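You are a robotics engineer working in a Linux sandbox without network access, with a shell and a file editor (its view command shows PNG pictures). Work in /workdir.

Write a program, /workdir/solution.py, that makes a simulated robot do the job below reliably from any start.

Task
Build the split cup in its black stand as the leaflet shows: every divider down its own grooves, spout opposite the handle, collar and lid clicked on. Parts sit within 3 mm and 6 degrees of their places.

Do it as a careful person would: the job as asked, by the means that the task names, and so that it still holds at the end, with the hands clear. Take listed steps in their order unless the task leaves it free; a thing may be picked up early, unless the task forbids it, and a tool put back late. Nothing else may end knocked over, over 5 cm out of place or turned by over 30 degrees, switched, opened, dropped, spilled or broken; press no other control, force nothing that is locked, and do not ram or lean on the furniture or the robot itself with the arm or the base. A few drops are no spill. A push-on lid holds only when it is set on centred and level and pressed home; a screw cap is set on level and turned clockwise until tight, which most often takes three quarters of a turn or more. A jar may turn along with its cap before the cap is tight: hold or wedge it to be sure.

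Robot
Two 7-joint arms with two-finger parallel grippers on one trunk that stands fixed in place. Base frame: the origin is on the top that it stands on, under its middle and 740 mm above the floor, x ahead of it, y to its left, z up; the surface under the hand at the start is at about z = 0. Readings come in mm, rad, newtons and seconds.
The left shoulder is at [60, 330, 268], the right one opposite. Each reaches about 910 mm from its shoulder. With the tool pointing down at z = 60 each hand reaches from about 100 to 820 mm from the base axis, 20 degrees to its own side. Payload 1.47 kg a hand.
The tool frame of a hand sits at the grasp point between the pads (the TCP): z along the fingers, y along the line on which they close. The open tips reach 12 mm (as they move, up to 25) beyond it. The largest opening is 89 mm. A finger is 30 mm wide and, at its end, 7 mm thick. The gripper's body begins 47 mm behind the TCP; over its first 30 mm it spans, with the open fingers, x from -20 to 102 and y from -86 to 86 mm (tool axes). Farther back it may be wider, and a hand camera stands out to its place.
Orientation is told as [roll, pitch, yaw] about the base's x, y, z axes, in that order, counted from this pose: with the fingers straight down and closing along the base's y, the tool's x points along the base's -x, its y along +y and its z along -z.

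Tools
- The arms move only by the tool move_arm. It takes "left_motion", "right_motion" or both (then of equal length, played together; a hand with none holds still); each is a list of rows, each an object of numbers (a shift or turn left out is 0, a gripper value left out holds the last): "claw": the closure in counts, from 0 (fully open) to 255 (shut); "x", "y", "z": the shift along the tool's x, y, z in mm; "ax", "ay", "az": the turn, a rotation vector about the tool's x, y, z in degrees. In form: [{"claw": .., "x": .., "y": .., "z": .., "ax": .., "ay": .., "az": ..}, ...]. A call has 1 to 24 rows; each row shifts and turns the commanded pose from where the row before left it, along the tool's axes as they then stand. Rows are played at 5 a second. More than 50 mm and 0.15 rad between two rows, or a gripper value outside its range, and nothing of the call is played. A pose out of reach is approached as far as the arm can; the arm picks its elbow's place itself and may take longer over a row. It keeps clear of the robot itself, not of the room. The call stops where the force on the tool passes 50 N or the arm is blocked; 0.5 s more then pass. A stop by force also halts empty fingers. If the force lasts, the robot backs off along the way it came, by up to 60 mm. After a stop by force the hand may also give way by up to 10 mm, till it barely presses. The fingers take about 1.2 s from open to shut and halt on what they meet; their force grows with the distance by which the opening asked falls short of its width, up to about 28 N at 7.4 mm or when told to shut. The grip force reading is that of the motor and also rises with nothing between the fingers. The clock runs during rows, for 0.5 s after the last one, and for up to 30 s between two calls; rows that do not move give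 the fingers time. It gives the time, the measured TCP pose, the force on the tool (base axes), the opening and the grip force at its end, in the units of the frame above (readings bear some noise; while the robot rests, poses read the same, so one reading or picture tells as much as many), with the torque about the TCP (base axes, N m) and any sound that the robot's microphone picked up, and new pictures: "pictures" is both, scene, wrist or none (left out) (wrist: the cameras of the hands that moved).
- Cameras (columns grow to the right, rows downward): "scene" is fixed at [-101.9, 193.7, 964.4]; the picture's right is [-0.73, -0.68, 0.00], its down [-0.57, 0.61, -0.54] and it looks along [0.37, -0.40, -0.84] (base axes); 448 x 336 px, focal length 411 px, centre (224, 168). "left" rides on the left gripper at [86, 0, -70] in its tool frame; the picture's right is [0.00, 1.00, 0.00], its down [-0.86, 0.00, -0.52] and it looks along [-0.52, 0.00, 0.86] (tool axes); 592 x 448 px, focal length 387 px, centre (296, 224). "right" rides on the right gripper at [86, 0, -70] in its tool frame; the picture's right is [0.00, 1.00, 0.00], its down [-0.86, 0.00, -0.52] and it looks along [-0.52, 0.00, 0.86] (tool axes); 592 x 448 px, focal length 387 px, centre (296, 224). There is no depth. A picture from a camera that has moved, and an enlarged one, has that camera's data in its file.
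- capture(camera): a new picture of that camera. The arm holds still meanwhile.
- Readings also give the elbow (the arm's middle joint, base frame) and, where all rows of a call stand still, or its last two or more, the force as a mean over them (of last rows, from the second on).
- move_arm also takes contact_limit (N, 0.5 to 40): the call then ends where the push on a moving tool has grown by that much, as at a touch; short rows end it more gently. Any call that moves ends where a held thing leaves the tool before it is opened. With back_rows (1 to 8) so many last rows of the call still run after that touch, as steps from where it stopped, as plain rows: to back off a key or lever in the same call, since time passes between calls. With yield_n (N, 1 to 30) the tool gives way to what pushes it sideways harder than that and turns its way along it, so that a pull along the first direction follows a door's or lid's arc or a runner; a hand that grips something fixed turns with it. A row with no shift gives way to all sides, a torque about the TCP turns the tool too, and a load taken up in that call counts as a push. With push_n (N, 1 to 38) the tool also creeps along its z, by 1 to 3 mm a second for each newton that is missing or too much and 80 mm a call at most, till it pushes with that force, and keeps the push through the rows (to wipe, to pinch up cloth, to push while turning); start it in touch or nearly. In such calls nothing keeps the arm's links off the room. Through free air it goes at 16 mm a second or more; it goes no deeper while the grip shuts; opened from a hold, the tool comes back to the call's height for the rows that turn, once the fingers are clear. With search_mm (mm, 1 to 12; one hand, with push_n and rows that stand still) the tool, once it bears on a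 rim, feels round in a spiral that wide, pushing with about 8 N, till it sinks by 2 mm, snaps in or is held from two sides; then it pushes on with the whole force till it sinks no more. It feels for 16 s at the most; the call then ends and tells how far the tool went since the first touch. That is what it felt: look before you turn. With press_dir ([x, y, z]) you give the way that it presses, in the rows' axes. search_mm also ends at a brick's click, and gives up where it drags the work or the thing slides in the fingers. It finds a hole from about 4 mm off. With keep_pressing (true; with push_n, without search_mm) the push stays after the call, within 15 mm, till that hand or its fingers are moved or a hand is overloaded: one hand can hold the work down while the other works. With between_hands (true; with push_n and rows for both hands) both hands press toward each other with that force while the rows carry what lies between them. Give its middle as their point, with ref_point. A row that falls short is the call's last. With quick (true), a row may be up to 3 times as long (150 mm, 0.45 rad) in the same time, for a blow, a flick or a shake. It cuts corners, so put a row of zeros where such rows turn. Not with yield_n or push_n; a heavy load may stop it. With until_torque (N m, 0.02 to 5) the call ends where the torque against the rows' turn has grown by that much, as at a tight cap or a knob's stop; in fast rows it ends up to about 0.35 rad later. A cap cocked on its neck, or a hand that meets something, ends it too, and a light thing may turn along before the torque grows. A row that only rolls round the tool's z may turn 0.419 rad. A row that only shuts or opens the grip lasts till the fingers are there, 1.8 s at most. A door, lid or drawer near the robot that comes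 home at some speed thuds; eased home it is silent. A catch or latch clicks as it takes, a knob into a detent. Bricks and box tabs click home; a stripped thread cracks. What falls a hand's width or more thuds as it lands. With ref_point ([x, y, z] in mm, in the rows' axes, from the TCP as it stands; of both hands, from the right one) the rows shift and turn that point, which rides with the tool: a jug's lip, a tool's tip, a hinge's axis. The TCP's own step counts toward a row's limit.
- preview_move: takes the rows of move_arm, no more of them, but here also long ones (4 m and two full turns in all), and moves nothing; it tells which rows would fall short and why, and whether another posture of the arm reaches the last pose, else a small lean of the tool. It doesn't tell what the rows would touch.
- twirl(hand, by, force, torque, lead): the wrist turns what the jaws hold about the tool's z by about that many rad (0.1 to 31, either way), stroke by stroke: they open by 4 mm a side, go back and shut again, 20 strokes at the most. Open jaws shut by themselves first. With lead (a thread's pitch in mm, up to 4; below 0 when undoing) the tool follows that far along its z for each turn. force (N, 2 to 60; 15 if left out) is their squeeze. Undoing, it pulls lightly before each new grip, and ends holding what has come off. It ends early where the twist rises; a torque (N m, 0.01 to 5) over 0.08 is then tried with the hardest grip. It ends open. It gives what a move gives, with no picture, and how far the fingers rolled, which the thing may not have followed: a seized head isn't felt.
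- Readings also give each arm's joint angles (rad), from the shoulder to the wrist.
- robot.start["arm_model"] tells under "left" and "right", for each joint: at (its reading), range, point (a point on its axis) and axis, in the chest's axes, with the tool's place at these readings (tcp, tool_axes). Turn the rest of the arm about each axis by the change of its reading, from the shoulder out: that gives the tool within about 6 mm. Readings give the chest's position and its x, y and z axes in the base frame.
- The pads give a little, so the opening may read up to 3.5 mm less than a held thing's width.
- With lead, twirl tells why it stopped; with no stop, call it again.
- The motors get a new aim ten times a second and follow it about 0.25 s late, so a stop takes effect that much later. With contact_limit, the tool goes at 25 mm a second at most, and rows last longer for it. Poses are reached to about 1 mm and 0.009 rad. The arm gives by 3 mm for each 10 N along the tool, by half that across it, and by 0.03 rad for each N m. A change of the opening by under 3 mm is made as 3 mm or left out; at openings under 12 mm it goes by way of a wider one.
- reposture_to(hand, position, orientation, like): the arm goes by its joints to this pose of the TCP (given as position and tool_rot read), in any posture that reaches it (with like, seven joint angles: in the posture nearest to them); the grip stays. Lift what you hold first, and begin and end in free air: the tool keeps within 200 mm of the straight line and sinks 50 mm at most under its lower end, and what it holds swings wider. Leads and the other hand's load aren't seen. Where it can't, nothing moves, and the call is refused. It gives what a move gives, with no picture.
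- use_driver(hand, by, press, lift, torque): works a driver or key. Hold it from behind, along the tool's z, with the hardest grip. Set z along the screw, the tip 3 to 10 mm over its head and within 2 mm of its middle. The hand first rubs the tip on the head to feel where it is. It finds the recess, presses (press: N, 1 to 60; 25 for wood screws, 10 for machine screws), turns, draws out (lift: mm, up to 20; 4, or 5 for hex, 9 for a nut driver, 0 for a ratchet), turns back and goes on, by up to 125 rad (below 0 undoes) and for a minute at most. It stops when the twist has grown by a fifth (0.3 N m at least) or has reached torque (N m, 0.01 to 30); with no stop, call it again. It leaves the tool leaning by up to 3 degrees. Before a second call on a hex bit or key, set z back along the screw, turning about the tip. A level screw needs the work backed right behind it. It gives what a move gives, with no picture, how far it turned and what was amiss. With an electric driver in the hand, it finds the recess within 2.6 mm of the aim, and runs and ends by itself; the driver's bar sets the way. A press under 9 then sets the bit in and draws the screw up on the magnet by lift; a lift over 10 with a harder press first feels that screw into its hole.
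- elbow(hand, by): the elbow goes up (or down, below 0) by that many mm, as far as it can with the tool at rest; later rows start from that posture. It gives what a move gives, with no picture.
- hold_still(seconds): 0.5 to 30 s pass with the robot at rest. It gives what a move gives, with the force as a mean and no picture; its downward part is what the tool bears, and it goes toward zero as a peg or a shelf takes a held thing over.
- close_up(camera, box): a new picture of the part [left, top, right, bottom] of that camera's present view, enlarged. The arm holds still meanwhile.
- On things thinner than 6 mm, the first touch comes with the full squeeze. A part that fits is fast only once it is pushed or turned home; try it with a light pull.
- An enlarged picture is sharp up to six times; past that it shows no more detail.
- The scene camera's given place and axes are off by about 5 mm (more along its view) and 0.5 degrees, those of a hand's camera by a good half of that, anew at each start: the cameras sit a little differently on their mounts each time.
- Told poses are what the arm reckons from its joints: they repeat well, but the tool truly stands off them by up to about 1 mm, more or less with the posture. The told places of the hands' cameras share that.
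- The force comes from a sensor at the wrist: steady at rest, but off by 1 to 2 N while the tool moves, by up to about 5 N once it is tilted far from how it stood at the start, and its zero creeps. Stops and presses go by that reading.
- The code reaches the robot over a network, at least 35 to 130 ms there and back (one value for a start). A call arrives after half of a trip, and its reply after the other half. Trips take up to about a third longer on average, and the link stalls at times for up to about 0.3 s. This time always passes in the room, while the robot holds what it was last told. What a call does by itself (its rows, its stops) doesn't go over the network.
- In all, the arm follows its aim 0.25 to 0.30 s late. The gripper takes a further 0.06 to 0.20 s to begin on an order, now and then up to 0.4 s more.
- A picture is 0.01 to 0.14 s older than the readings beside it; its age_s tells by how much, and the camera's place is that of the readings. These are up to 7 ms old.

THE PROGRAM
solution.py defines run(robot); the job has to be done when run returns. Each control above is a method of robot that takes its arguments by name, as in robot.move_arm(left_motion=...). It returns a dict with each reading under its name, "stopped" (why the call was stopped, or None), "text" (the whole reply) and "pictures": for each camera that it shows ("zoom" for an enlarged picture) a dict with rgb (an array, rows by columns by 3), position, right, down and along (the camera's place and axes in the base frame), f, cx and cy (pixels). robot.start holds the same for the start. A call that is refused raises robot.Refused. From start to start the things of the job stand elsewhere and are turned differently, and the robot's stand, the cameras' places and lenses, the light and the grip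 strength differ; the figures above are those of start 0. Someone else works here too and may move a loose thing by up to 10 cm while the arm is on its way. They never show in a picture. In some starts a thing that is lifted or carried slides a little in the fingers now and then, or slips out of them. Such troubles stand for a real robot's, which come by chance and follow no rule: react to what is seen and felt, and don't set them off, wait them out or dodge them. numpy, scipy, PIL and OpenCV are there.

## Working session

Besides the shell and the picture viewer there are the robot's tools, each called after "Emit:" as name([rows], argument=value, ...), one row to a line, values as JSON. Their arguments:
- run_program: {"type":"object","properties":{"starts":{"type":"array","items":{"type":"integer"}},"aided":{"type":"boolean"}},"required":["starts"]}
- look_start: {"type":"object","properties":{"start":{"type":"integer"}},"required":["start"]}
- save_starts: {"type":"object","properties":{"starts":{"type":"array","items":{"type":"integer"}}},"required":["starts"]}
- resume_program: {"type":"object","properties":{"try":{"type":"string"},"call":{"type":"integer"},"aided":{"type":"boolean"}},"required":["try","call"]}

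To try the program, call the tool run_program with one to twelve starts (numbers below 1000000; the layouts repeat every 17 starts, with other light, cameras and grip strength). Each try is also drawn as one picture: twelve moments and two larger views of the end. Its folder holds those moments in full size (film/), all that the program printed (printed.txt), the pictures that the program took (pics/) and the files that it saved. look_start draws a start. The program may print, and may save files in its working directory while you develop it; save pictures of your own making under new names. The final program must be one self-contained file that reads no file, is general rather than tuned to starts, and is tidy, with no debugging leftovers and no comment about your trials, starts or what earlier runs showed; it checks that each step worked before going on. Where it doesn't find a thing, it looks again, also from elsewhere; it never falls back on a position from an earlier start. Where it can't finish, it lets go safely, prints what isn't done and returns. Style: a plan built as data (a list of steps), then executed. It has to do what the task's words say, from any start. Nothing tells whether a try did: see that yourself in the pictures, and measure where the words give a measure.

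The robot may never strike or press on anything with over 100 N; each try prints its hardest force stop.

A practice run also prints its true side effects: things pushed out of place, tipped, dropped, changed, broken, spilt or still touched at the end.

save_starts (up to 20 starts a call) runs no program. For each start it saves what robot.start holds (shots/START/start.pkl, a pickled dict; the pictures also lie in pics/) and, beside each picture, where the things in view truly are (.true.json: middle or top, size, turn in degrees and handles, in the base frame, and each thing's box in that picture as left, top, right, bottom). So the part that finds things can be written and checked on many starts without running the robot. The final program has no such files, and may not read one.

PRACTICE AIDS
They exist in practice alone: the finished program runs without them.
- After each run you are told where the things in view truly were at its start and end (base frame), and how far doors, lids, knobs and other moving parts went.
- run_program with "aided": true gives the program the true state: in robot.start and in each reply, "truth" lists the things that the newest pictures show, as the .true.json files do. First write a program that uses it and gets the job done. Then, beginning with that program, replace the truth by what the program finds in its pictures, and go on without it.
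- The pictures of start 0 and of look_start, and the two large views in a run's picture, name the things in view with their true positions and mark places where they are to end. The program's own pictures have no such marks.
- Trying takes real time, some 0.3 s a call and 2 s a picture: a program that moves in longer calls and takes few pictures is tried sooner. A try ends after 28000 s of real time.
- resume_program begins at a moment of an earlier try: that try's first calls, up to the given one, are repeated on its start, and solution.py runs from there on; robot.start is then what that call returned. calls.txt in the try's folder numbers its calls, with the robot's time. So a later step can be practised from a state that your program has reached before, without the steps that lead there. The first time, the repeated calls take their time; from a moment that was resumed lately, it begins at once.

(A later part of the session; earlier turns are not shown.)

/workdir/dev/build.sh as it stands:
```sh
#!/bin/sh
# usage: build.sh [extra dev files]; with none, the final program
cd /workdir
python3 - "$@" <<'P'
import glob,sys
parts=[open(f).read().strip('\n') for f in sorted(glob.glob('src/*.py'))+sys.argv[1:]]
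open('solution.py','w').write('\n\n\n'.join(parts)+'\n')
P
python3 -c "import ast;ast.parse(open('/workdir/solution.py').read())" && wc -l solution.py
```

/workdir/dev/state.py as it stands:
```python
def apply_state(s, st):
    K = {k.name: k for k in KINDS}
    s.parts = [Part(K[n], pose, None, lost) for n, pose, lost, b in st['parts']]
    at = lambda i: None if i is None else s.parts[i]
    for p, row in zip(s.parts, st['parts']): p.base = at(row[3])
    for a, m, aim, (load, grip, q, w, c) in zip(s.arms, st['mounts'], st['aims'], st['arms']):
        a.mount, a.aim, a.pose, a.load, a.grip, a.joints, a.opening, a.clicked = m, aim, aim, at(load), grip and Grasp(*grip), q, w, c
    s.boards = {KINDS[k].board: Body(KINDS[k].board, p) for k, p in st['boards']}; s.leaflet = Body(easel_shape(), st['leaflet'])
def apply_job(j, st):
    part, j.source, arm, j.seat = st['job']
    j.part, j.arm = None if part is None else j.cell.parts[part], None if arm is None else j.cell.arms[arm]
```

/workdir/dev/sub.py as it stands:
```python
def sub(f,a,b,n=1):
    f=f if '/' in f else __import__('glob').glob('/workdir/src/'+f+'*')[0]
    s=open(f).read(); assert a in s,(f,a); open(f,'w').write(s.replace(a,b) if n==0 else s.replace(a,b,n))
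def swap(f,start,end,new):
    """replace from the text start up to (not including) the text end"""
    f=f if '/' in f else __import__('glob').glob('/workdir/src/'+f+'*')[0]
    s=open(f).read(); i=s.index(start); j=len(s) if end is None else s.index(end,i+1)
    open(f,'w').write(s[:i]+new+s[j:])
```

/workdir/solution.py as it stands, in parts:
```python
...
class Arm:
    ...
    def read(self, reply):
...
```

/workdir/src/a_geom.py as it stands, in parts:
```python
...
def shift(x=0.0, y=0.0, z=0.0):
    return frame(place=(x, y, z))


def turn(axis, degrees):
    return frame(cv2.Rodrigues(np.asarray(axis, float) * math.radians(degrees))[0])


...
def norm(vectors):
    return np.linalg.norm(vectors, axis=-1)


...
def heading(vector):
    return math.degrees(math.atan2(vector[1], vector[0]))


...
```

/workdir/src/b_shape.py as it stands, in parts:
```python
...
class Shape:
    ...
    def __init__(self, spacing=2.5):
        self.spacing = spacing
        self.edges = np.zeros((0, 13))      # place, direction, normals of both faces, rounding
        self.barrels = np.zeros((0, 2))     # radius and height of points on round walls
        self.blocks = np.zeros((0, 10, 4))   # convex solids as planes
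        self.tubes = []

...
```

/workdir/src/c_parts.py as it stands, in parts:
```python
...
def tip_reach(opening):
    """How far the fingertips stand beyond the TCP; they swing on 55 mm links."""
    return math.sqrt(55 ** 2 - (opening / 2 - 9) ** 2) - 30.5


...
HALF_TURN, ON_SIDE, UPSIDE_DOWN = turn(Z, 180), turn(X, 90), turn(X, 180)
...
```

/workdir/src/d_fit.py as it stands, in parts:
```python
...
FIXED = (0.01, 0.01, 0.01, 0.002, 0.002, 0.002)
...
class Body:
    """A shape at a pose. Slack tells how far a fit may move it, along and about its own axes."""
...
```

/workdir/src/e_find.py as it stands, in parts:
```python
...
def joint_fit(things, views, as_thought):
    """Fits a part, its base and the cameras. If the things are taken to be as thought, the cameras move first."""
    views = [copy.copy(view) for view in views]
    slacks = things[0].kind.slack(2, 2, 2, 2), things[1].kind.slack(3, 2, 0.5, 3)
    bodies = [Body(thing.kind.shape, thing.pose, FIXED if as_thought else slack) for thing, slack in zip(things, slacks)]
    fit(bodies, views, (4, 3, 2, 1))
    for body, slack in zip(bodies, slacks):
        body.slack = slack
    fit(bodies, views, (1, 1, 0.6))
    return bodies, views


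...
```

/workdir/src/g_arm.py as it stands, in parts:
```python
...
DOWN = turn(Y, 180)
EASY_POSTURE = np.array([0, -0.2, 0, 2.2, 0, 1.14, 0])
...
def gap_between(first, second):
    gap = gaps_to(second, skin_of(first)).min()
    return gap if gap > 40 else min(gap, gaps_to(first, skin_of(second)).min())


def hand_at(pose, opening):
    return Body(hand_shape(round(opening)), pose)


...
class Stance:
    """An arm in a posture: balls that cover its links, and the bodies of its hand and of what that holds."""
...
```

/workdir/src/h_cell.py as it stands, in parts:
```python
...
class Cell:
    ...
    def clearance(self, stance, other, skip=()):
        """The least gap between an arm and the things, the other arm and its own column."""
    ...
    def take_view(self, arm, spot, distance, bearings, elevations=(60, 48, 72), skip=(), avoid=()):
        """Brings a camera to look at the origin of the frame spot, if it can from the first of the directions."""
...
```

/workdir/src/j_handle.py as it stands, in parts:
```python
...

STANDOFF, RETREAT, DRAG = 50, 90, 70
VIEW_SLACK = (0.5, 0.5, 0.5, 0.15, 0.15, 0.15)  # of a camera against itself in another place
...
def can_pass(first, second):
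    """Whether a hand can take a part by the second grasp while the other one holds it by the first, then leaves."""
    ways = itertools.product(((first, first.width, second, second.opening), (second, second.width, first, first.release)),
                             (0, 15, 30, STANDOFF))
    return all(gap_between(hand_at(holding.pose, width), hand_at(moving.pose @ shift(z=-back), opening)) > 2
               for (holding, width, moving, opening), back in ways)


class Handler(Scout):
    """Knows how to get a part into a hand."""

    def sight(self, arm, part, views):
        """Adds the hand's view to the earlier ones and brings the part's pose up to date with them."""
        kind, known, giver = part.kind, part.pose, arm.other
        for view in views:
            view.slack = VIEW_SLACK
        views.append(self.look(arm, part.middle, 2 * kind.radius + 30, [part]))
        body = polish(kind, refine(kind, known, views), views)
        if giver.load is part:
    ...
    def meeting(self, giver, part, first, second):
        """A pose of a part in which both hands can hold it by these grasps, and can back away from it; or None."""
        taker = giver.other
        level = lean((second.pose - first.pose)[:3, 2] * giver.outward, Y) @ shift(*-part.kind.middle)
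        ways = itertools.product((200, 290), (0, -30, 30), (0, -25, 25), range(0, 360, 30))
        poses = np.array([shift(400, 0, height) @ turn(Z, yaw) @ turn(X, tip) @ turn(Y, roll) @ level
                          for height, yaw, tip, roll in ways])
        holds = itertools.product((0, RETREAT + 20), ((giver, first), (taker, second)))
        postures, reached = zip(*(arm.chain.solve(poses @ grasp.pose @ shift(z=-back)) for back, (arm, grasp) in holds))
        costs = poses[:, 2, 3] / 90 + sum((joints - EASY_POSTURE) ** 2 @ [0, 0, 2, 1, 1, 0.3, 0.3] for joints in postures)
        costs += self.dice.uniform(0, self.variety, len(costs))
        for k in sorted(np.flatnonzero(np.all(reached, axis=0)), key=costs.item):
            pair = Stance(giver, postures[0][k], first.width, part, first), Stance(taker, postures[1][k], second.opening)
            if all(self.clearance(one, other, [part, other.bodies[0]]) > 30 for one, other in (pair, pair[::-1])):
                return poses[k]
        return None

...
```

```bash
cd /workdir && cat src/k_build.py; cat dev/inject.py; cat dev/trace.py; cat dev/debug.py
```

```text
# ---------------------------------------------------------------- the plan

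@dataclass(eq=False)
class Step:
    """One part goes straight down into its seat in another."""
    kind: Kind
    base: Kind
    seat: np.ndarray            # its pose in the base's frame
    entry: float                # how high over the seat it first meets the base
    play: float                 # how far off it may be there
    press: np.ndarray           # where on the part the fingertips push it home
    spread: float = 0           # how far open the fingers are then
    clicks: bool = False
    nose: tuple = (0, 0, 0)     # the point of the part that has to hit
    span: float = 150           # how much the cameras show around that point


PLAN = [
    Step(CUP, STAND, shift(z=12), entry=10, play=1.5, press=shift(z=80), spread=FULL_OPENING, span=190),
    *(Step(kind, CUP, shift(y=(k - 2.5) * GROOVE_PITCH, z=4), entry=76, play=1.0, press=shift(z=75) @ turn(Z, 70))
      for k, kind in enumerate((ORANGE, YELLOW, PINK, PINK, YELLOW, ORANGE))),
    Step(HANDLE, CUP, shift(x=73.5, z=18), entry=46, play=0.45, press=shift(x=-6, z=50) @ turn(Z, 90),
         nose=(-21.5, 0, 0), span=80),
    Step(COLLAR, CUP, shift(z=73), entry=7, play=0.7, press=shift(z=29), spread=FULL_OPENING, clicks=True),
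    Step(COMB, COLLAR, shift(x=-73.1, z=9.8), entry=19.2, play=0.45, press=shift(z=34), span=70),
    Step(LID, COLLAR, shift(z=23), entry=6, play=0.7, press=shift(z=32), clicks=True),
]


# ---------------------------------------------------------------- carrying out one step

class Job:
    """The work on one step. Whatever goes wrong, the next attempt goes on from how things stand then."""
    ATTEMPTS = 12

    def __init__(self, cell, step):
        self.cell, self.step = cell, step
        self.base = self.part = None
        self.tried = Counter()          # how often each arm has gone for each grasp, and any for each site
        self.arm = self.seat = None     # the hand that has brought the part over a seat, and that seat

    def run(self):
        setbacks = 0    # in a row, with the part in hand
        for count in range(self.ATTEMPTS):
            self.cell.variety = min(count, 4)
            try:
                if setbacks > 2 and not self.base.lost:
                    self.put_down()
                return self.attempt()
            except self.cell.mishaps as mishap:
                reason, setbacks = str(mishap), setbacks % 3 + 1 if self.holder else 0
        for elsewhere in (True, False):
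            with contextlib.suppress(*self.cell.mishaps):
                self.put_down(elsewhere)
        raise Trouble(reason)

    def attempt(self):
        cell, step = self.cell, self.step
        self.base = cell.built_part(step.base)
        if self.seat is not None and not self.holder and self.look_again():
            return
        if not self.holder:
            self.part = cell.loose_part(step.kind)
            self.fetch()
        for passes in (2, 1, 0):
            if not self.leads_to_seat(self.holder, self.holder.grip, 0):
                self.pass_on(passes)
        self.insert()
        if not self.settle():
            raise Trouble(f'the {step.kind.name} is not in its seat')

    @property
    def holder(self):
        return next((arm for arm in self.cell.arms if arm.load), None)

    @property
    def target(self):
        return self.base.pose @ self.seat

    @property
    def mouth(self):
        return carry(self.target, self.step.nose) + self.step.entry * Z

    @property
    def miss(self):
        """How far the part's nose is from its seat, in the base's axes."""
        return carry(inverse(self.base.pose) @ self.part.pose - self.seat, self.step.nose)

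    def put_down(self, elsewhere=True):
        if self.holder:
            self.cell.put_down(self.holder, elsewhere)
            self.seat = None

    # Choosing

    def release_height(self, tool, grasp):
        """How high over its pose at the seat a hand has room to open, or None if the part wouldn't be in by then."""
        return next((height for height in range(0, int(np.clip(self.step.entry - 12, 1, 33)), 2)
                     if all(gap_between(hand_at(shift(z=height) @ tool, opening), part) > 2
                            for opening in (grasp.width, grasp.release) for part in self.cell.built)), None)

    def choose_seat(self, arm, grasp):
        """Of the seats that are all alike, the handiest for a grasp; or None."""
        step, base = self.step, self.base
        period = min(step.kind.period, step.base.period)
        yaws = range(0, 360, period) if period else np.arange(0, 360, 30) - heading(base.pose[:3, 0])
        seats = [step.seat @ turn(Z, yaw) for yaw in yaws]
        tools = base.pose @ seats @ grasp.pose
        costs = np.abs(arm.chain.solve(tools)[0][:, 6])
        if step.kind is CUP:
            costs = [abs(pose[1, 0]) - 0.1 * pose[0, 0] for pose in base.pose @ seats]
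        for k in np.argsort(costs):
            release = self.release_height(tools[k], grasp)
            if release is not None:
                poses = [shift(z=height) @ tools[k] for height in (release, step.entry + 20)]
                if self.cell.room_for(arm, poses, grasp.release, [self.part, *self.cell.built]) > 5:
                    return seats[k]
        return None

    def choose_passing(self, giver, grip, passes):
        """The grasp and the meeting place for the first of so many hand-overs that lead to a seat; or None."""
        for grasp in sorted(GRASPS[self.step.kind], key=lambda grasp: grasp.cost):
            if can_pass(grip, grasp) and self.leads_to_seat(giver.other, grasp, passes - 1):
                meeting = self.cell.meeting(giver, self.part, grip, grasp)
                if meeting is not None:
                    return grasp, meeting
        return None

    def leads_to_seat(self, arm, grasp, passes):
        return (self.choose_passing(arm, grasp, passes) if passes else self.choose_seat(arm, grasp)) is not None

    def choose_grasp(self):
        """The handiest arm and grasp; best one that leads to a seat, else one to take the part to a better place."""
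        cell, part, choices = self.cell, self.part, []
        for arm, grasp, gap in cell.open_grasps(part, part.pose):
            pose = part.pose @ grasp.pose
            effort = 0.1 * arm.strain(pose[:3, 3]) + 5 * abs(arm.chain.solve(pose)[0][0, 6])
            doubt = 8 * max(0, 12 - gap) + 30 * self.tried[arm, grasp] + 25 * self.tried[grasp.site]
            choices.append((grasp.cost + angle_between(pose[:3, 2], -Z) + effort + doubt, arm, grasp))
        if not choices:
            cell.drag(part)
            raise Trouble(f'no hand can get at the {part.kind.name}')
        choices.sort(key=lambda choice: choice[0])
        for most, passes in itertools.product((3, self.ATTEMPTS), (0, 1, 2)):
            for _, arm, grasp in choices:
                if self.tried[grasp.site] < most and self.leads_to_seat(arm, grasp, passes):
                    return arm, grasp
        return choices[0][1:]

    # Seeing

    def watch(self):
        """Brings the second camera to look at the seat from the side."""
        arm, cell = self.arm, self.cell
        lowered = arm.chain.converge((shift(z=-self.miss[2]) @ arm.aim)[None], arm.joints[None])[0][0]
        bearings = heading(arm.aim[:3, 0]) + np.outer((70, 90, 50, 110, 130, 150), SIDES).ravel()
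        cell.take_view(arm.other, shift(*self.mouth), 300, bearings, (35, 45, 27),
                       [self.part, *cell.built], [Stance(arm, lowered, arm.opening)])

    def measure(self):
        """Looks with both hands at how the part and its base stand to each other; tells whether the part was seen."""
        cell, step, part, base = self.cell, self.step, self.part, self.base
        fittings = [other for other in cell.parts if other.base is base]
        views = [cell.look(self.arm, self.mouth + 8 * Z, max(step.span, 130), [part, base, *fittings]),
                 cell.look(self.arm.other, self.mouth + 8 * Z, step.span, [part, base, *fittings], ARM_SLACK)]
        if self.holder:
            guesses = slid_poses(part.kind, part.pose, self.arm.pose[:3, 1], views)
        else:
            guesses = [shift(z=height) @ self.target for height in np.arange(0, step.entry, 2.5)]
        seen, seen_base = fit_pair(part, Part(base.together_with(fittings), base.pose), views, guesses)
        if seen_base.score < 0.5:
            base.lost = True
            raise Trouble(f'the {base.kind.name} is not where it was')
        cell.put(base, seen_base.pose)
        if seen.score > SURE:
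            part.pose, part.lost = seen.pose, False
        return seen.score > SURE

    def measure_held(self):
        if not self.measure():
            raise Trouble(f'the {self.step.kind.name} cannot be made out in the fingers')
        self.arm.note_grip()

    def stands_in_seat(self):
        """Whether the part that has been let go is seen to stand straight over its seat, deep enough to be pushed."""
        step, part = self.step, self.part
        part.pose, part.lost = self.target, True
        if not self.measure():
            return False
        off = difference(self.target, part.pose)
        return norm(off[:2]) < 2.5 and norm(off[3:5]) < 4 and (abs(off[5]) < 4 or not step.kind.period * step.base.period)

    def look_again(self):
        """Sees from new places whether the part has got into its seat after all."""
        self.cell.park(self.arm.other)
        self.part.pose = self.target
        self.cell.take_view(self.arm, shift(*self.mouth), 230, heading(self.arm.aim[:3, 0]) + np.array([25, -25, 60, -60]),
                            skip=self.cell.parts)
        self.watch()
        if self.settle():
            return True
        self.seat = None
        return False

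    # Acting

    def fetch(self):
        arm, grasp = self.choose_grasp()
        self.tried.update([(arm, grasp), grasp.site])
        self.cell.park(arm.other)
        self.cell.pick(arm, self.part, grasp)
        self.tried[grasp.site] = 0
        arm.move(shift(z=35) @ arm.aim, pace=8)

    def pass_on(self, most):
        """Hands the part to the other arm, if at most so many hand-overs lead to a seat; else puts it down."""
        giver = self.holder
        for passes in range(1, most + 1):
            if passing := self.choose_passing(giver, giver.grip, passes):
                return self.cell.hand_over(giver, *passing)
        self.put_down()
        raise Trouble(f'the {self.step.kind.name} cannot be built in the way it was held')

    def tool_at(self, miss):
        return self.base.pose @ shift(*miss) @ self.seat @ self.arm.grip.pose

    def align(self, trim):
        """Brings the part just over its entry. The arm doesn't follow tiny steps, so it comes anew for each try."""
        for _ in range(5):
            hover = self.tool_at(trim + Z * (self.step.entry + 2))
            for way in ((3, 3, 8), (0, 0, 4), (0, 0, 0)):
                self.arm.move(shift(*way) @ hover)
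            if norm(self.miss[:2]) < 0.7 * self.step.play:
                break
            trim = trim - self.miss * [0.6, 0.6, 0]
        return trim

    def lower(self, release):
        """Feels whether the part enters, then lowers it; tells whether it went down."""
        arm, free = self.arm, self.arm.force[2]
        arm.move(shift(z=self.step.entry - 3 - self.miss[2]) @ arm.aim, pace=1.5)
        if arm.force[2] - free < 1.2:
            arm.move(shift(z=(release or -1) - self.miss[2]) @ arm.aim, pace=2, contact_limit=5)
            if self.miss[2] < (release + self.step.entry) / 2 + 1:
                return True
        arm.move(shift(z=self.step.entry + 6 - self.miss[2]) @ arm.aim, pace=8)
        return False

    def insert(self):
        arm = self.arm = self.holder
        seat = self.choose_seat(arm, arm.grip)
        self.cell.park(arm.other)
        self.cell.travel(arm, shift(z=self.step.entry + 20) @ self.base.pose @ seat @ arm.grip.pose)
        self.seat, arm.clicked, trim = seat, False, np.zeros(3)
        self.watch()
        self.measure_held()
        for _ in range(10):
            trim = self.align(trim)
            self.measure_held()
            release = self.release_height(self.tool_at(0 * Z), arm.grip)
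            if release is None:
                break
            if norm(self.miss[:2]) < self.step.play and self.lower(release):
                return arm.let_go(retreat=35)
        raise Trouble(f'the {self.step.kind.name} does not go in')

    def push_home(self):
        """Pushes on the part with the fingertips; one that has to click, harder and harder until it does."""
        arm, step = self.arm, self.step
        tools = [self.part.pose @ step.press @ shift(z=tip_reach(step.spread)) @ turn(Z, yaw) @ DOWN for yaw in (0, 180)]
        tool = tools[np.argmin(np.abs(arm.chain.solve(tools)[0][:, 6]))]
        if not self.cell.route(arm, shift(z=25) @ tool):
            self.cell.park(arm.other)
        self.cell.travel(arm, shift(z=25) @ tool)
        arm.set_opening(step.spread)
        arm.move(shift(z=-3 - self.miss[2]) @ tool, pace=2, contact_limit=4 if step.clicks else 12)
        for force in (15, 22, 30, 38, 38):
            if step.clicks and not arm.clicked:
                arm.play([{}] * 8, push_n=force)
        arm.move(shift(z=45) @ arm.aim)
        arm.aim = arm.pose
        if arm.other.is_at(arm.other.park_pose):
            self.watch()

    def settle(self):
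        """Checks that the part sits home, and pushes it there if it only stands too high."""
        for pushes in range(3):
            if not self.stands_in_seat():
                break
            if self.miss[2] < 2 and (self.arm.clicked or not self.step.clicks) or self.miss[2] < 0.5 and pushes == 2:
                self.part.base = self.base
                return True
            if pushes < 2:
                self.push_home()
        return False


def run(robot):
    cell = Handler(robot)
    cell.survey()
    for done, step in enumerate(PLAN):
        try:
            Job(cell, step).run()
        except Trouble as trouble:
            print(f'Not built in, because {trouble}:', ', '.join(step.kind.name for step in PLAN[done:]))
            break
    for arm in 2 * cell.arms:
        with contextlib.suppress(*cell.mishaps):
            cell.park(arm)
# dev only: drops and moved things (as wrong beliefs) at random steps
import zlib as _z
_INJ = {}
_jr = Job.run
def _jrun(j):
    n = PLAN.index(j.step); start = j.cell.arms[0].robot.start
    rng = _INJ['rng'] = np.random.default_rng(_z.crc32(repr(start['pictures']['scene']['position']).encode()) + n + 100 * globals().get('SEED', 0))
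    _INJ['drop'] = rng.random() < globals().get('P_DROP', .4) * (.75 if j.step.kind in DIVIDERS else 1)
    _INJ['loose'] = rng.random() < globals().get('P_LOOSE', .15)
    _INJ['built'] = rng.random() < globals().get('P_BUILT', .1)
    try: _jr(j)
    except (Trouble, RuntimeError) as e:
        log('TROUBLE GAVE UP', repr(e)); print('gave up', n)
        if j.step.kind in (CUP, COLLAR) or time.time() - _T0 > 3600: raise Trouble('dev')
        j.put_down()
        if j.part in j.cell.parts: j.cell.parts.remove(j.part)
Job.run = _jrun
def _shove(place):
    rng = _INJ['rng']
    return shift(*(spoke(rng.uniform(0, 360)) * rng.uniform(30, 100))) @ shift(*place) @ turn(Z, rng.uniform(-30, 30)) @ shift(*-place)
_fetch = Job.fetch
def _f(j):
    if _INJ.pop('loose', 0):
        m = _shove(j.part.middle); log('TROUBLE INJECT loose', j.part.middle.round(), carry(m, j.part.middle).round())
        for p in [p for p in j.cell.parts if p is j.part or p.kind in DIVIDERS and j.part.kind in DIVIDERS and not p.base]: p.pose = m @ p.pose
    _fetch(j)
    if _INJ.pop('built', 0):
        m = _shove(j.base.middle); log('TROUBLE INJECT built', j.base.middle.round(), carry(m, j.base.middle).round()); j.cell.put(j.base, m @ j.base.pose)
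Job.fetch = _f
_jump = Arm.jump
def _j(a, q, *s):
    if a.load and _INJ.pop('drop', 0):
        _jump(a, a.joints + (q - a.joints) * _INJ['rng'].uniform(0.02, 0.85)); log('TROUBLE INJECT drop', a.load.middle.round())
        a.set_opening(a.opening + 14); a.set_opening(0); a.mind_loads()
    return _jump(a, q, *s)
Arm.jump = _j
def _rec(b, view, kind, place, fallen):
    log('recognise', kind.name, place.round(0), '->', P(b.pose), 'score', round(b.score, 2), round(b.evidence), dump('rec_' + kind.name, [view], kind=kind.name, place=place, pose=b.pose, fallen=fallen))
wrap(None, 'recognise', _rec)
wrap(None, 'find_leaflet', lambda p, views: log('leaflet', p is not None and P(p), dump('wide', views)))
wrap(None, 'camera_mount', lambda o, pics, guess, w: log('mount', difference(guess, o[0]), round(o[1], 2)))
wrap(Job, 'choose_grasp', lambda o, s: log('GRASP', s.part.kind.name, o[0].side, GRASPS[s.part.kind].index(o[1]), 'width', o[1].width, 'cost', o[1].cost, P(s.part.pose @ o[1].pose)))
wrap(Handler, 'choose_drag', lambda o, s, p: log('DRAG', o[0].side, P(o[1]), o[2]))
wrap(None, 'find_board', lambda b, *a: log('board', b and P(b.pose)))
_ho = Handler.hand_over
def _h(s, giver, grasp, meeting):
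    log('HANDOVER', giver.side, GRASPS[giver.load.kind].index(grasp), P(meeting @ giver.grip.pose), P(meeting @ grasp.pose)); _ho(s, giver, grasp, meeting)
Handler.hand_over = _h
_disc = Scout.discover
def _dc(s, kind, views, fallen=False):
    if _LAST.get('job'): log('search', kind.name, dump('search', views))
    return _disc(s, kind, views, fallen)
Scout.discover = _dc
_pol = polish
def polish(kind, body, views):
    b = _pol(kind, body, views); _LAST['polish'] = b; return b
_bf = best_fit
def best_fit(kind, body, guesses, views):
    t = time.time(); b = _bf(kind, body, guesses, views); _LAST['polish'] = b
    if time.time() - t > .01: log('  best_fit', round(body.score, 2), '->', round(b.score, 2), difference(body.pose, b.pose), round(time.time() - t, 1))
    return b
_sight = Handler.sight
def _s(s, arm, part, views):
    before = part.pose
    try: _sight(s, arm, part, views)
    finally:
        b = _LAST['polish']
        log('sight', part.kind.name, difference(before, b.pose), np.round(b.scores, 2), dump('sight_' + part.kind.name, views, kind=part.kind.name, before=before, pose=b.pose))
Handler.sight = _s
_fp = fit_pair
def fit_pair(part, base, views, guesses):
    before, cams = [part.pose, base.pose], [v.pose for v in views]
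    bodies = _fp(part, base, views, guesses)
    name = dump('pair_' + part.kind.name, views, kinds=[part.kind.name, base.kind.name], fittings=[(p.kind.name, p.pose) for p in _LAST['job'].cell.parts if p.base is _LAST['job'].base], before=before, cams=cams, poses=[b.pose for b in bodies], normal=_LAST['job'].holder and _LAST['job'].arm.pose[:3, 1])
    log('pair', name, 'part', difference(before[0], bodies[0].pose), np.round(bodies[0].scores + [bodies[0].score], 2), 'base', difference(before[1], bodies[1].pose), np.round(bodies[1].scores, 2), 'rel', difference(bodies[1].pose, bodies[0].pose))
    return bodies
_play = Arm.play
def _p(s, rows, **k):
    ok = _play(s, rows, **k)
    if 'push_n' in k: log('  push', k, s.pose[:3, 3], s.force, s.clicked)
    return ok
Arm.play = _p
_att = Job.attempt
def _a(j):
    s, n = j.cell, PLAN.index(j.step); j.count = getattr(j, 'count', -1) + 1; _LAST['job'] = j
    if j.count > globals().get('MAX_TRIES', 6) or time.time() - _T0 > 3600: j.ATTEMPTS = 0; raise RuntimeError('dev cap')
    log('=========== STEP', n, j.step.kind.name, 'attempt', j.count)
    ix = lambda p: p and s.parts.index(p)
    state = dict(parts=[(p.kind.name, p.pose, p.lost, ix(p.base)) for p in s.parts], mounts=[a.mount for a in s.arms], aims=[a.aim for a in s.arms],
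                 arms=[(ix(a.load), a.grip and (a.grip.pose, a.grip.width), a.joints, a.opening, a.clicked) for a in s.arms], job=(ix(j.part), None, j.arm and s.arms.index(j.arm), j.seat),
                 leaflet=s.leaflet.pose, boards=[([k.board for k in KINDS].index(h.shape), h.pose) for h in s.boards.values()], start=s.arms[0].robot.start, call=_CALLS[0], step=n)
    pickle.dump(state, open(f'state{n:02d}' + (f'_{j.count}' if j.count else '') + '.pkl', 'wb'))
    try: return _att(j)
    except Exception as e:
        log('TROUBLE', repr(e)[:200], '<-', ' '.join(f.name for f in traceback.extract_tb(e.__traceback__)[2:] if f.name not in ('new', 'call') and f.name[0] != '_'))
        r = s.arms[0].robot.capture(camera='scene')
        log('   truth', *((*(round(v) for v in t['centre']), round(t['yaw']), t['tilt']) for t in r.get('truth') or [] if 'yaw' in t and j.step.kind.name.split()[-1] in t['name'].split()[-1]
            and (j.step.kind not in DIVIDERS or abs(t['size'][0] - 2 * j.step.kind.shape.edges[:, 0].max()) < 2)))
        raise
Job.attempt = _a
_run = run
def run(robot):
    try: _run(Spy(robot)); log('END')
    except Exception:
        log(traceback.format_exc()); print(traceback.format_exc()[-60:])


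# ================================================================ development only
import pickle, time, traceback, os
np.set_printoptions(precision=2, suppress=True, linewidth=220)
_LOG = open('log.txt', 'w'); _T0 = time.time(); _N = [0]; _LAST = {}; _CALLS = [0]
def log(*a): print(f'[{_CALLS[0]} {_LAST.get("time_s", 0):.0f}s {time.time() - _T0:.0f}r]', *a, file=_LOG, flush=True)
def P(pose): return f'{pose[:3, 3].round(1)} yaw {heading(pose[:3, 0]):.1f} z{pose[:3, 2]}'
class Spy:
    def __init__(s, robot): s._r = robot; s.start = robot.start; s.Refused = robot.Refused
    def __getattr__(s, name):
        def call(**kw):
            _CALLS[0] += 1
            try: r = getattr(s._r, name)(**kw)
            except s.Refused as e:
                log('REFUSED', name, str(kw)[:300], e); raise
            _LAST.update({k: v for k, v in r.items() if k != 'pictures'})
            extra = {k: v for k, v in r.items() if k not in s.start and k not in ('truth',) and 'mean force' not in k and 'allow a turn' not in k and 'stopped in' not in k and 'so far' not in k}
            if r['stopped'] or (extra and name != 'close_up' and name != 'capture'): log('   ', name, 'stopped:', str(r['stopped'])[:75], str(extra)[:400])
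            return r
        return call
def wrap(owner, name, after):
    old = getattr(owner, name) if owner else globals()[name]
    def new(*a, **k):
        out = old(*a, **k); after(out, *a, **k); return out
    setattr(owner, name, new) if owner else globals().__setitem__(name, new)
def shape_name(shape):
    for k in KINDS:
        if shape is k.shape: return (k.name, 'shape')
        if shape is k.sketch: return (k.name, 'sketch')
    return ('hand', getattr(shape, 'opening', 89))
_hs = hand_shape
def hand_shape(o, c=True):
    s = _hs(o, c); s.opening = (o, c); return s
def pack(view):
    return dict(rgb=view.rgb.astype(np.uint8), f=view.focal, cx=view.centre[0] + .5, cy=view.centre[1] + .5, pose=view.pose, slack=view.slack,
                blockers=[(shape_name(b.shape), b.pose) for b in view.blockers])
def dump(tag, views, **more):
    _N[0] += 1
    name = f'd{_N[0]:03d}_{tag.replace(" ", "_")}.pkl'
    pickle.dump(dict(more, views=[pack(v) for v in views], truth=_LAST.get('truth'), call=_CALLS[0]), open(name, 'wb'))
    return name
wrap(Arm, 'move', lambda ok, s, goal, *a, **k: log(' ', s.side, 'move', goal[:3, 3].round(1), 'err', (s.pose - s.aim)[:3, 3], difference(s.aim, s.pose)[3:], 'f', s.force, 'w', s.opening, k or ''))
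wrap(Arm, 'jump', lambda ok, s, q, *a: log(' ', s.side, 'jump', P(s.aim), 'err', (s.pose - s.aim)[:3, 3], 'dq', np.abs(q - s.joints).max().round(2), 'w', s.opening))
wrap(Arm, 'set_opening', lambda ok, s, o: log(' ', s.side, 'opening', o, '->', s.opening, 'f', s.force))
```

```bash
cd /workdir && sh dev/build.sh && awk 'length > 120 {print FILENAME": "FNR": "length}' src/*.py; python3 -m pyflakes solution.py 2>&1 | head; python3 - <<'P'
import ast,re,collections
src=open('/workdir/solution.py').read()
t=ast.parse(src)
names=collections.Counter(re.findall(r'[A-Za-z_][A-Za-z_0-9]*',src))
defs=set()
for n in ast.walk(t):
    if isinstance(n,(ast.FunctionDef,ast.ClassDef)): defs.add(n.name)
    if isinstance(n,ast.Name) and isinstance(n.ctx,ast.Store): defs.add(n.id)
    if isinstance(n,ast.Attribute) and isinstance(n.ctx,ast.Store): defs.add(n.attr)
    if isinstance(n,ast.alias): defs.add(n.asname or n.name)
print('once:',[d for d in defs if names[d]<2])
for f in ast.walk(t):
    if isinstance(f,ast.FunctionDef):
        st={n.id for n in ast.walk(f) if isinstance(n,ast.Name) and isinstance(n.ctx,ast.Store)}|{a.arg for a in f.args.args}
        ld={n.id for n in ast.walk(f) if isinstance(n,ast.Name) and isinstance(n.ctx,ast.Load)}
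        u=st-ld-{'_'}
        if u: print(f.name,u)
P
cat dev/sub.py
```

```text
1906 solution.py
src/e_find.py: 192: 121
src/j_handle.py: 10: 122
src/j_handle.py: 129: 122
src/j_handle.py: 132: 121
src/k_build.py: 191: 122
src/k_build.py: 197: 123
src/k_build.py: 270: 121
python3.13: No module named pyflakes
once: ['DRAG', '__post_init__']
def sub(f,a,b,n=1):
    f=f if '/' in f else __import__('glob').glob('/workdir/src/'+f+'*')[0]
    s=open(f).read(); assert a in s,(f,a); open(f,'w').write(s.replace(a,b) if n==0 else s.replace(a,b,n))
def swap(f,start,end,new):
    """replace from the text start up to (not including) the text end"""
    f=f if '/' in f else __import__('glob').glob('/workdir/src/'+f+'*')[0]
    s=open(f).read(); i=s.index(start); j=len(s) if end is None else s.index(end,i+1)
    open(f,'w').write(s[:i]+new+s[j:])
```

```bash
cd /workdir && cat dev/tr2.py dev/resume.py; cat /tmp/l.py; nproc
```

```text
"""usage: tr2.py RUNPREFIX -> troubles per step in short codes"""
import sys,glob,re
C={'INJECT drop':'D','INJECT loose':'L','INJECT built':'B','slipped':'slip','missed':'miss','not where':'gone','otherwise':'other','no hand':'nohand','GAVE UP':'GAVEUP','made out':'unseen','not go in':'nogo','not in its seat':'unseated','no free way':'noway','stopped on':'stopped','get a view':'noview','be found':'notfound','way it was held':'regrip'}
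for f in sorted(glob.glob(f'/workdir/runs/{sys.argv[1]}*/log.txt')):
    out={}; s=-1
    for l in open(f):
        if '= STEP' in l: s=int(l.split()[5])
        if 'TROUBLE' in l: out.setdefault(s,[]).append(next((v for k,v in C.items() if k in l),l[l.index('TROUBLE')+8:][:70]))
        if 'HANDOVER' in l: out.setdefault(s,[]).append('H')
        if 'DRAG' in l: out.setdefault(s,[]).append('drag')
    print('##',f.split('/')[-2],l[:22].strip(),' | '.join(f's{k} '+' '.join(v).replace('D slip','D') for k,v in out.items()))
"""usage: resume.py RUN STEP[_ATTEMPT] [more dev files] -> builds solution.py that goes on from that step; prints the call number"""
import sys,pickle,base64,zlib,subprocess,glob
run=f'/workdir/runs/{sys.argv[1]}'; n,_,k=sys.argv[2].partition('_')
st=pickle.load(open(f'{run}/state{int(n):02d}{_}{k}.pkl','rb'))
st['start']=dict(st['start']); st['start']['pictures']={k:dict(v,rgb=v['rgb']*0) for k,v in st['start']['pictures'].items()}
blob=base64.b64encode(zlib.compress(pickle.dumps(st))).decode()
open('/tmp/res.py','w').write(f'''
import base64, zlib
_ST = pickle.loads(zlib.decompress(base64.b64decode("{blob}")))
_spy = Spy.__init__
def _si(s, robot): _spy(s, robot); s.start = _ST['start']; _CALLS[0] = _ST['call']
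Spy.__init__ = _si
def _survey(s):
    apply_state(s, _ST)
    r = s.arms[0].robot.hold_still(seconds=0.5)
    for a in s.arms: a.read(r)
Handler.survey = _survey
_run2 = Job.run
def _r(j):
    if PLAN.index(j.step) == _ST['step']: apply_job(j, _ST)
    if _ST['step'] <= PLAN.index(j.step) <= globals().get('LAST_STEP', 99): _run2(j)
Job.run = _r
''')
subprocess.run(['/workdir/dev/build.sh','dev/debug.py','dev/trace.py','dev/state.py','/tmp/res.py']+sys.argv[3:])
print(run.split('/')[-1],'call',st['call'])
MAX_TRIES=5
2
```

```bash
cd /workdir && python3 - <<'P'
exec(open('dev/sub.py').read())
sub('e_',"""    bodies = [Body(thing.kind.shape, thing.pose, FIXED if as_thought else slack) for thing, slack in zip(things, slacks)]
""","""    bodies = [Body(thing.kind.shape, thing.pose, FIXED if as_thought else slack)
              for thing, slack in zip(things, slacks)]
""")
sub('j_',"STANDOFF, RETREAT, DRAG = 50, 90, 70","STANDOFF, RETREAT = 50, 90")
swap('j_',"    ways = itertools.product(((first, first.width","\n\nclass Handler","""    stages = (first, second, second.opening), (second, first, first.release)
    return all(gap_between(hand_at(holding.pose, holding.width), hand_at(moving.pose @ shift(z=-back), opening)) > 2
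               for holding, moving, opening in stages for back in (0, 15, 30, STANDOFF))
""")
swap('j_',"        costs = poses[:, 2, 3] / 90","            if all(self.clearance(one","""        twists = sum((joints - EASY_POSTURE) ** 2 @ [0, 0, 2, 1, 1, 0.3, 0.3] for joints in postures)
        costs = poses[:, 2, 3] / 90 + twists + self.dice.uniform(0, self.variety, len(poses))
        for k in sorted(np.flatnonzero(np.all(reached, axis=0)), key=costs.item):
            pair = (Stance(giver, postures[0][k], first.width, part, first),
                    Stance(taker, postures[1][k], second.opening))
""")
sub('k_',"""        return norm(off[:2]) < 2.5 and norm(off[3:5]) < 4 and (abs(off[5]) < 4 or not step.kind.period * step.base.period)
""","""        keyed = step.kind.period and step.base.period
        return norm(off[:2]) < 2.5 and norm(off[3:5]) < 4 and (abs(off[5]) < 4 or not keyed)
""")
sub('k_',"""        self.cell.take_view(self.arm, shift(*self.mouth), 230, heading(self.arm.aim[:3, 0]) + np.array([25, -25, 60, -60]),
                            skip=self.cell.parts)
""","""        bearings = heading(self.arm.aim[:3, 0]) + np.array([25, -25, 60, -60])
        self.cell.take_view(self.arm, shift(*self.mouth), 230, bearings, skip=self.cell.parts)
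""")
sub('k_',"""        tools = [self.part.pose @ step.press @ shift(z=tip_reach(step.spread)) @ turn(Z, yaw) @ DOWN for yaw in (0, 180)]
""","""        touch = self.part.pose @ step.press @ shift(z=tip_reach(step.spread))
        tools = [touch @ DOWN, touch @ HALF_TURN @ DOWN]
""")
sub('b_',"""        self.edges = np.zeros((0, 13))      # place, direction, normals of both faces, rounding
        self.barrels = np.zeros((0, 2))     # radius and height of points on round walls
        self.blocks = np.zeros((0, 10, 4))   # convex solids as planes
""","""        self.edges = np.zeros((0, 13))      # place, direction, normals of both faces, rounding
        self.barrels = np.zeros((0, 2))     # radius and height of points on round walls
        self.blocks = np.zeros((0, 10, 4))  # convex solids as planes
""")
P
awk 'length > 120 {print FILENAME": "FNR": "length}' src/*.py
echo "MAX_TRIES=12" > /tmp/l.py; sh dev/build.sh dev/debug.py dev/trace.py /tmp/l.py; python3 -c "print([(s,s%17) for s in range(204,221)])"
```

```text
2028 solution.py
[(204, 0), (205, 1), (206, 2), (207, 3), (208, 4), (209, 5), (210, 6), (211, 7), (212, 8), (213, 9), (214, 10), (215, 11), (216, 12), (217, 13), (218, 14), (219, 15), (220, 16)]
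```

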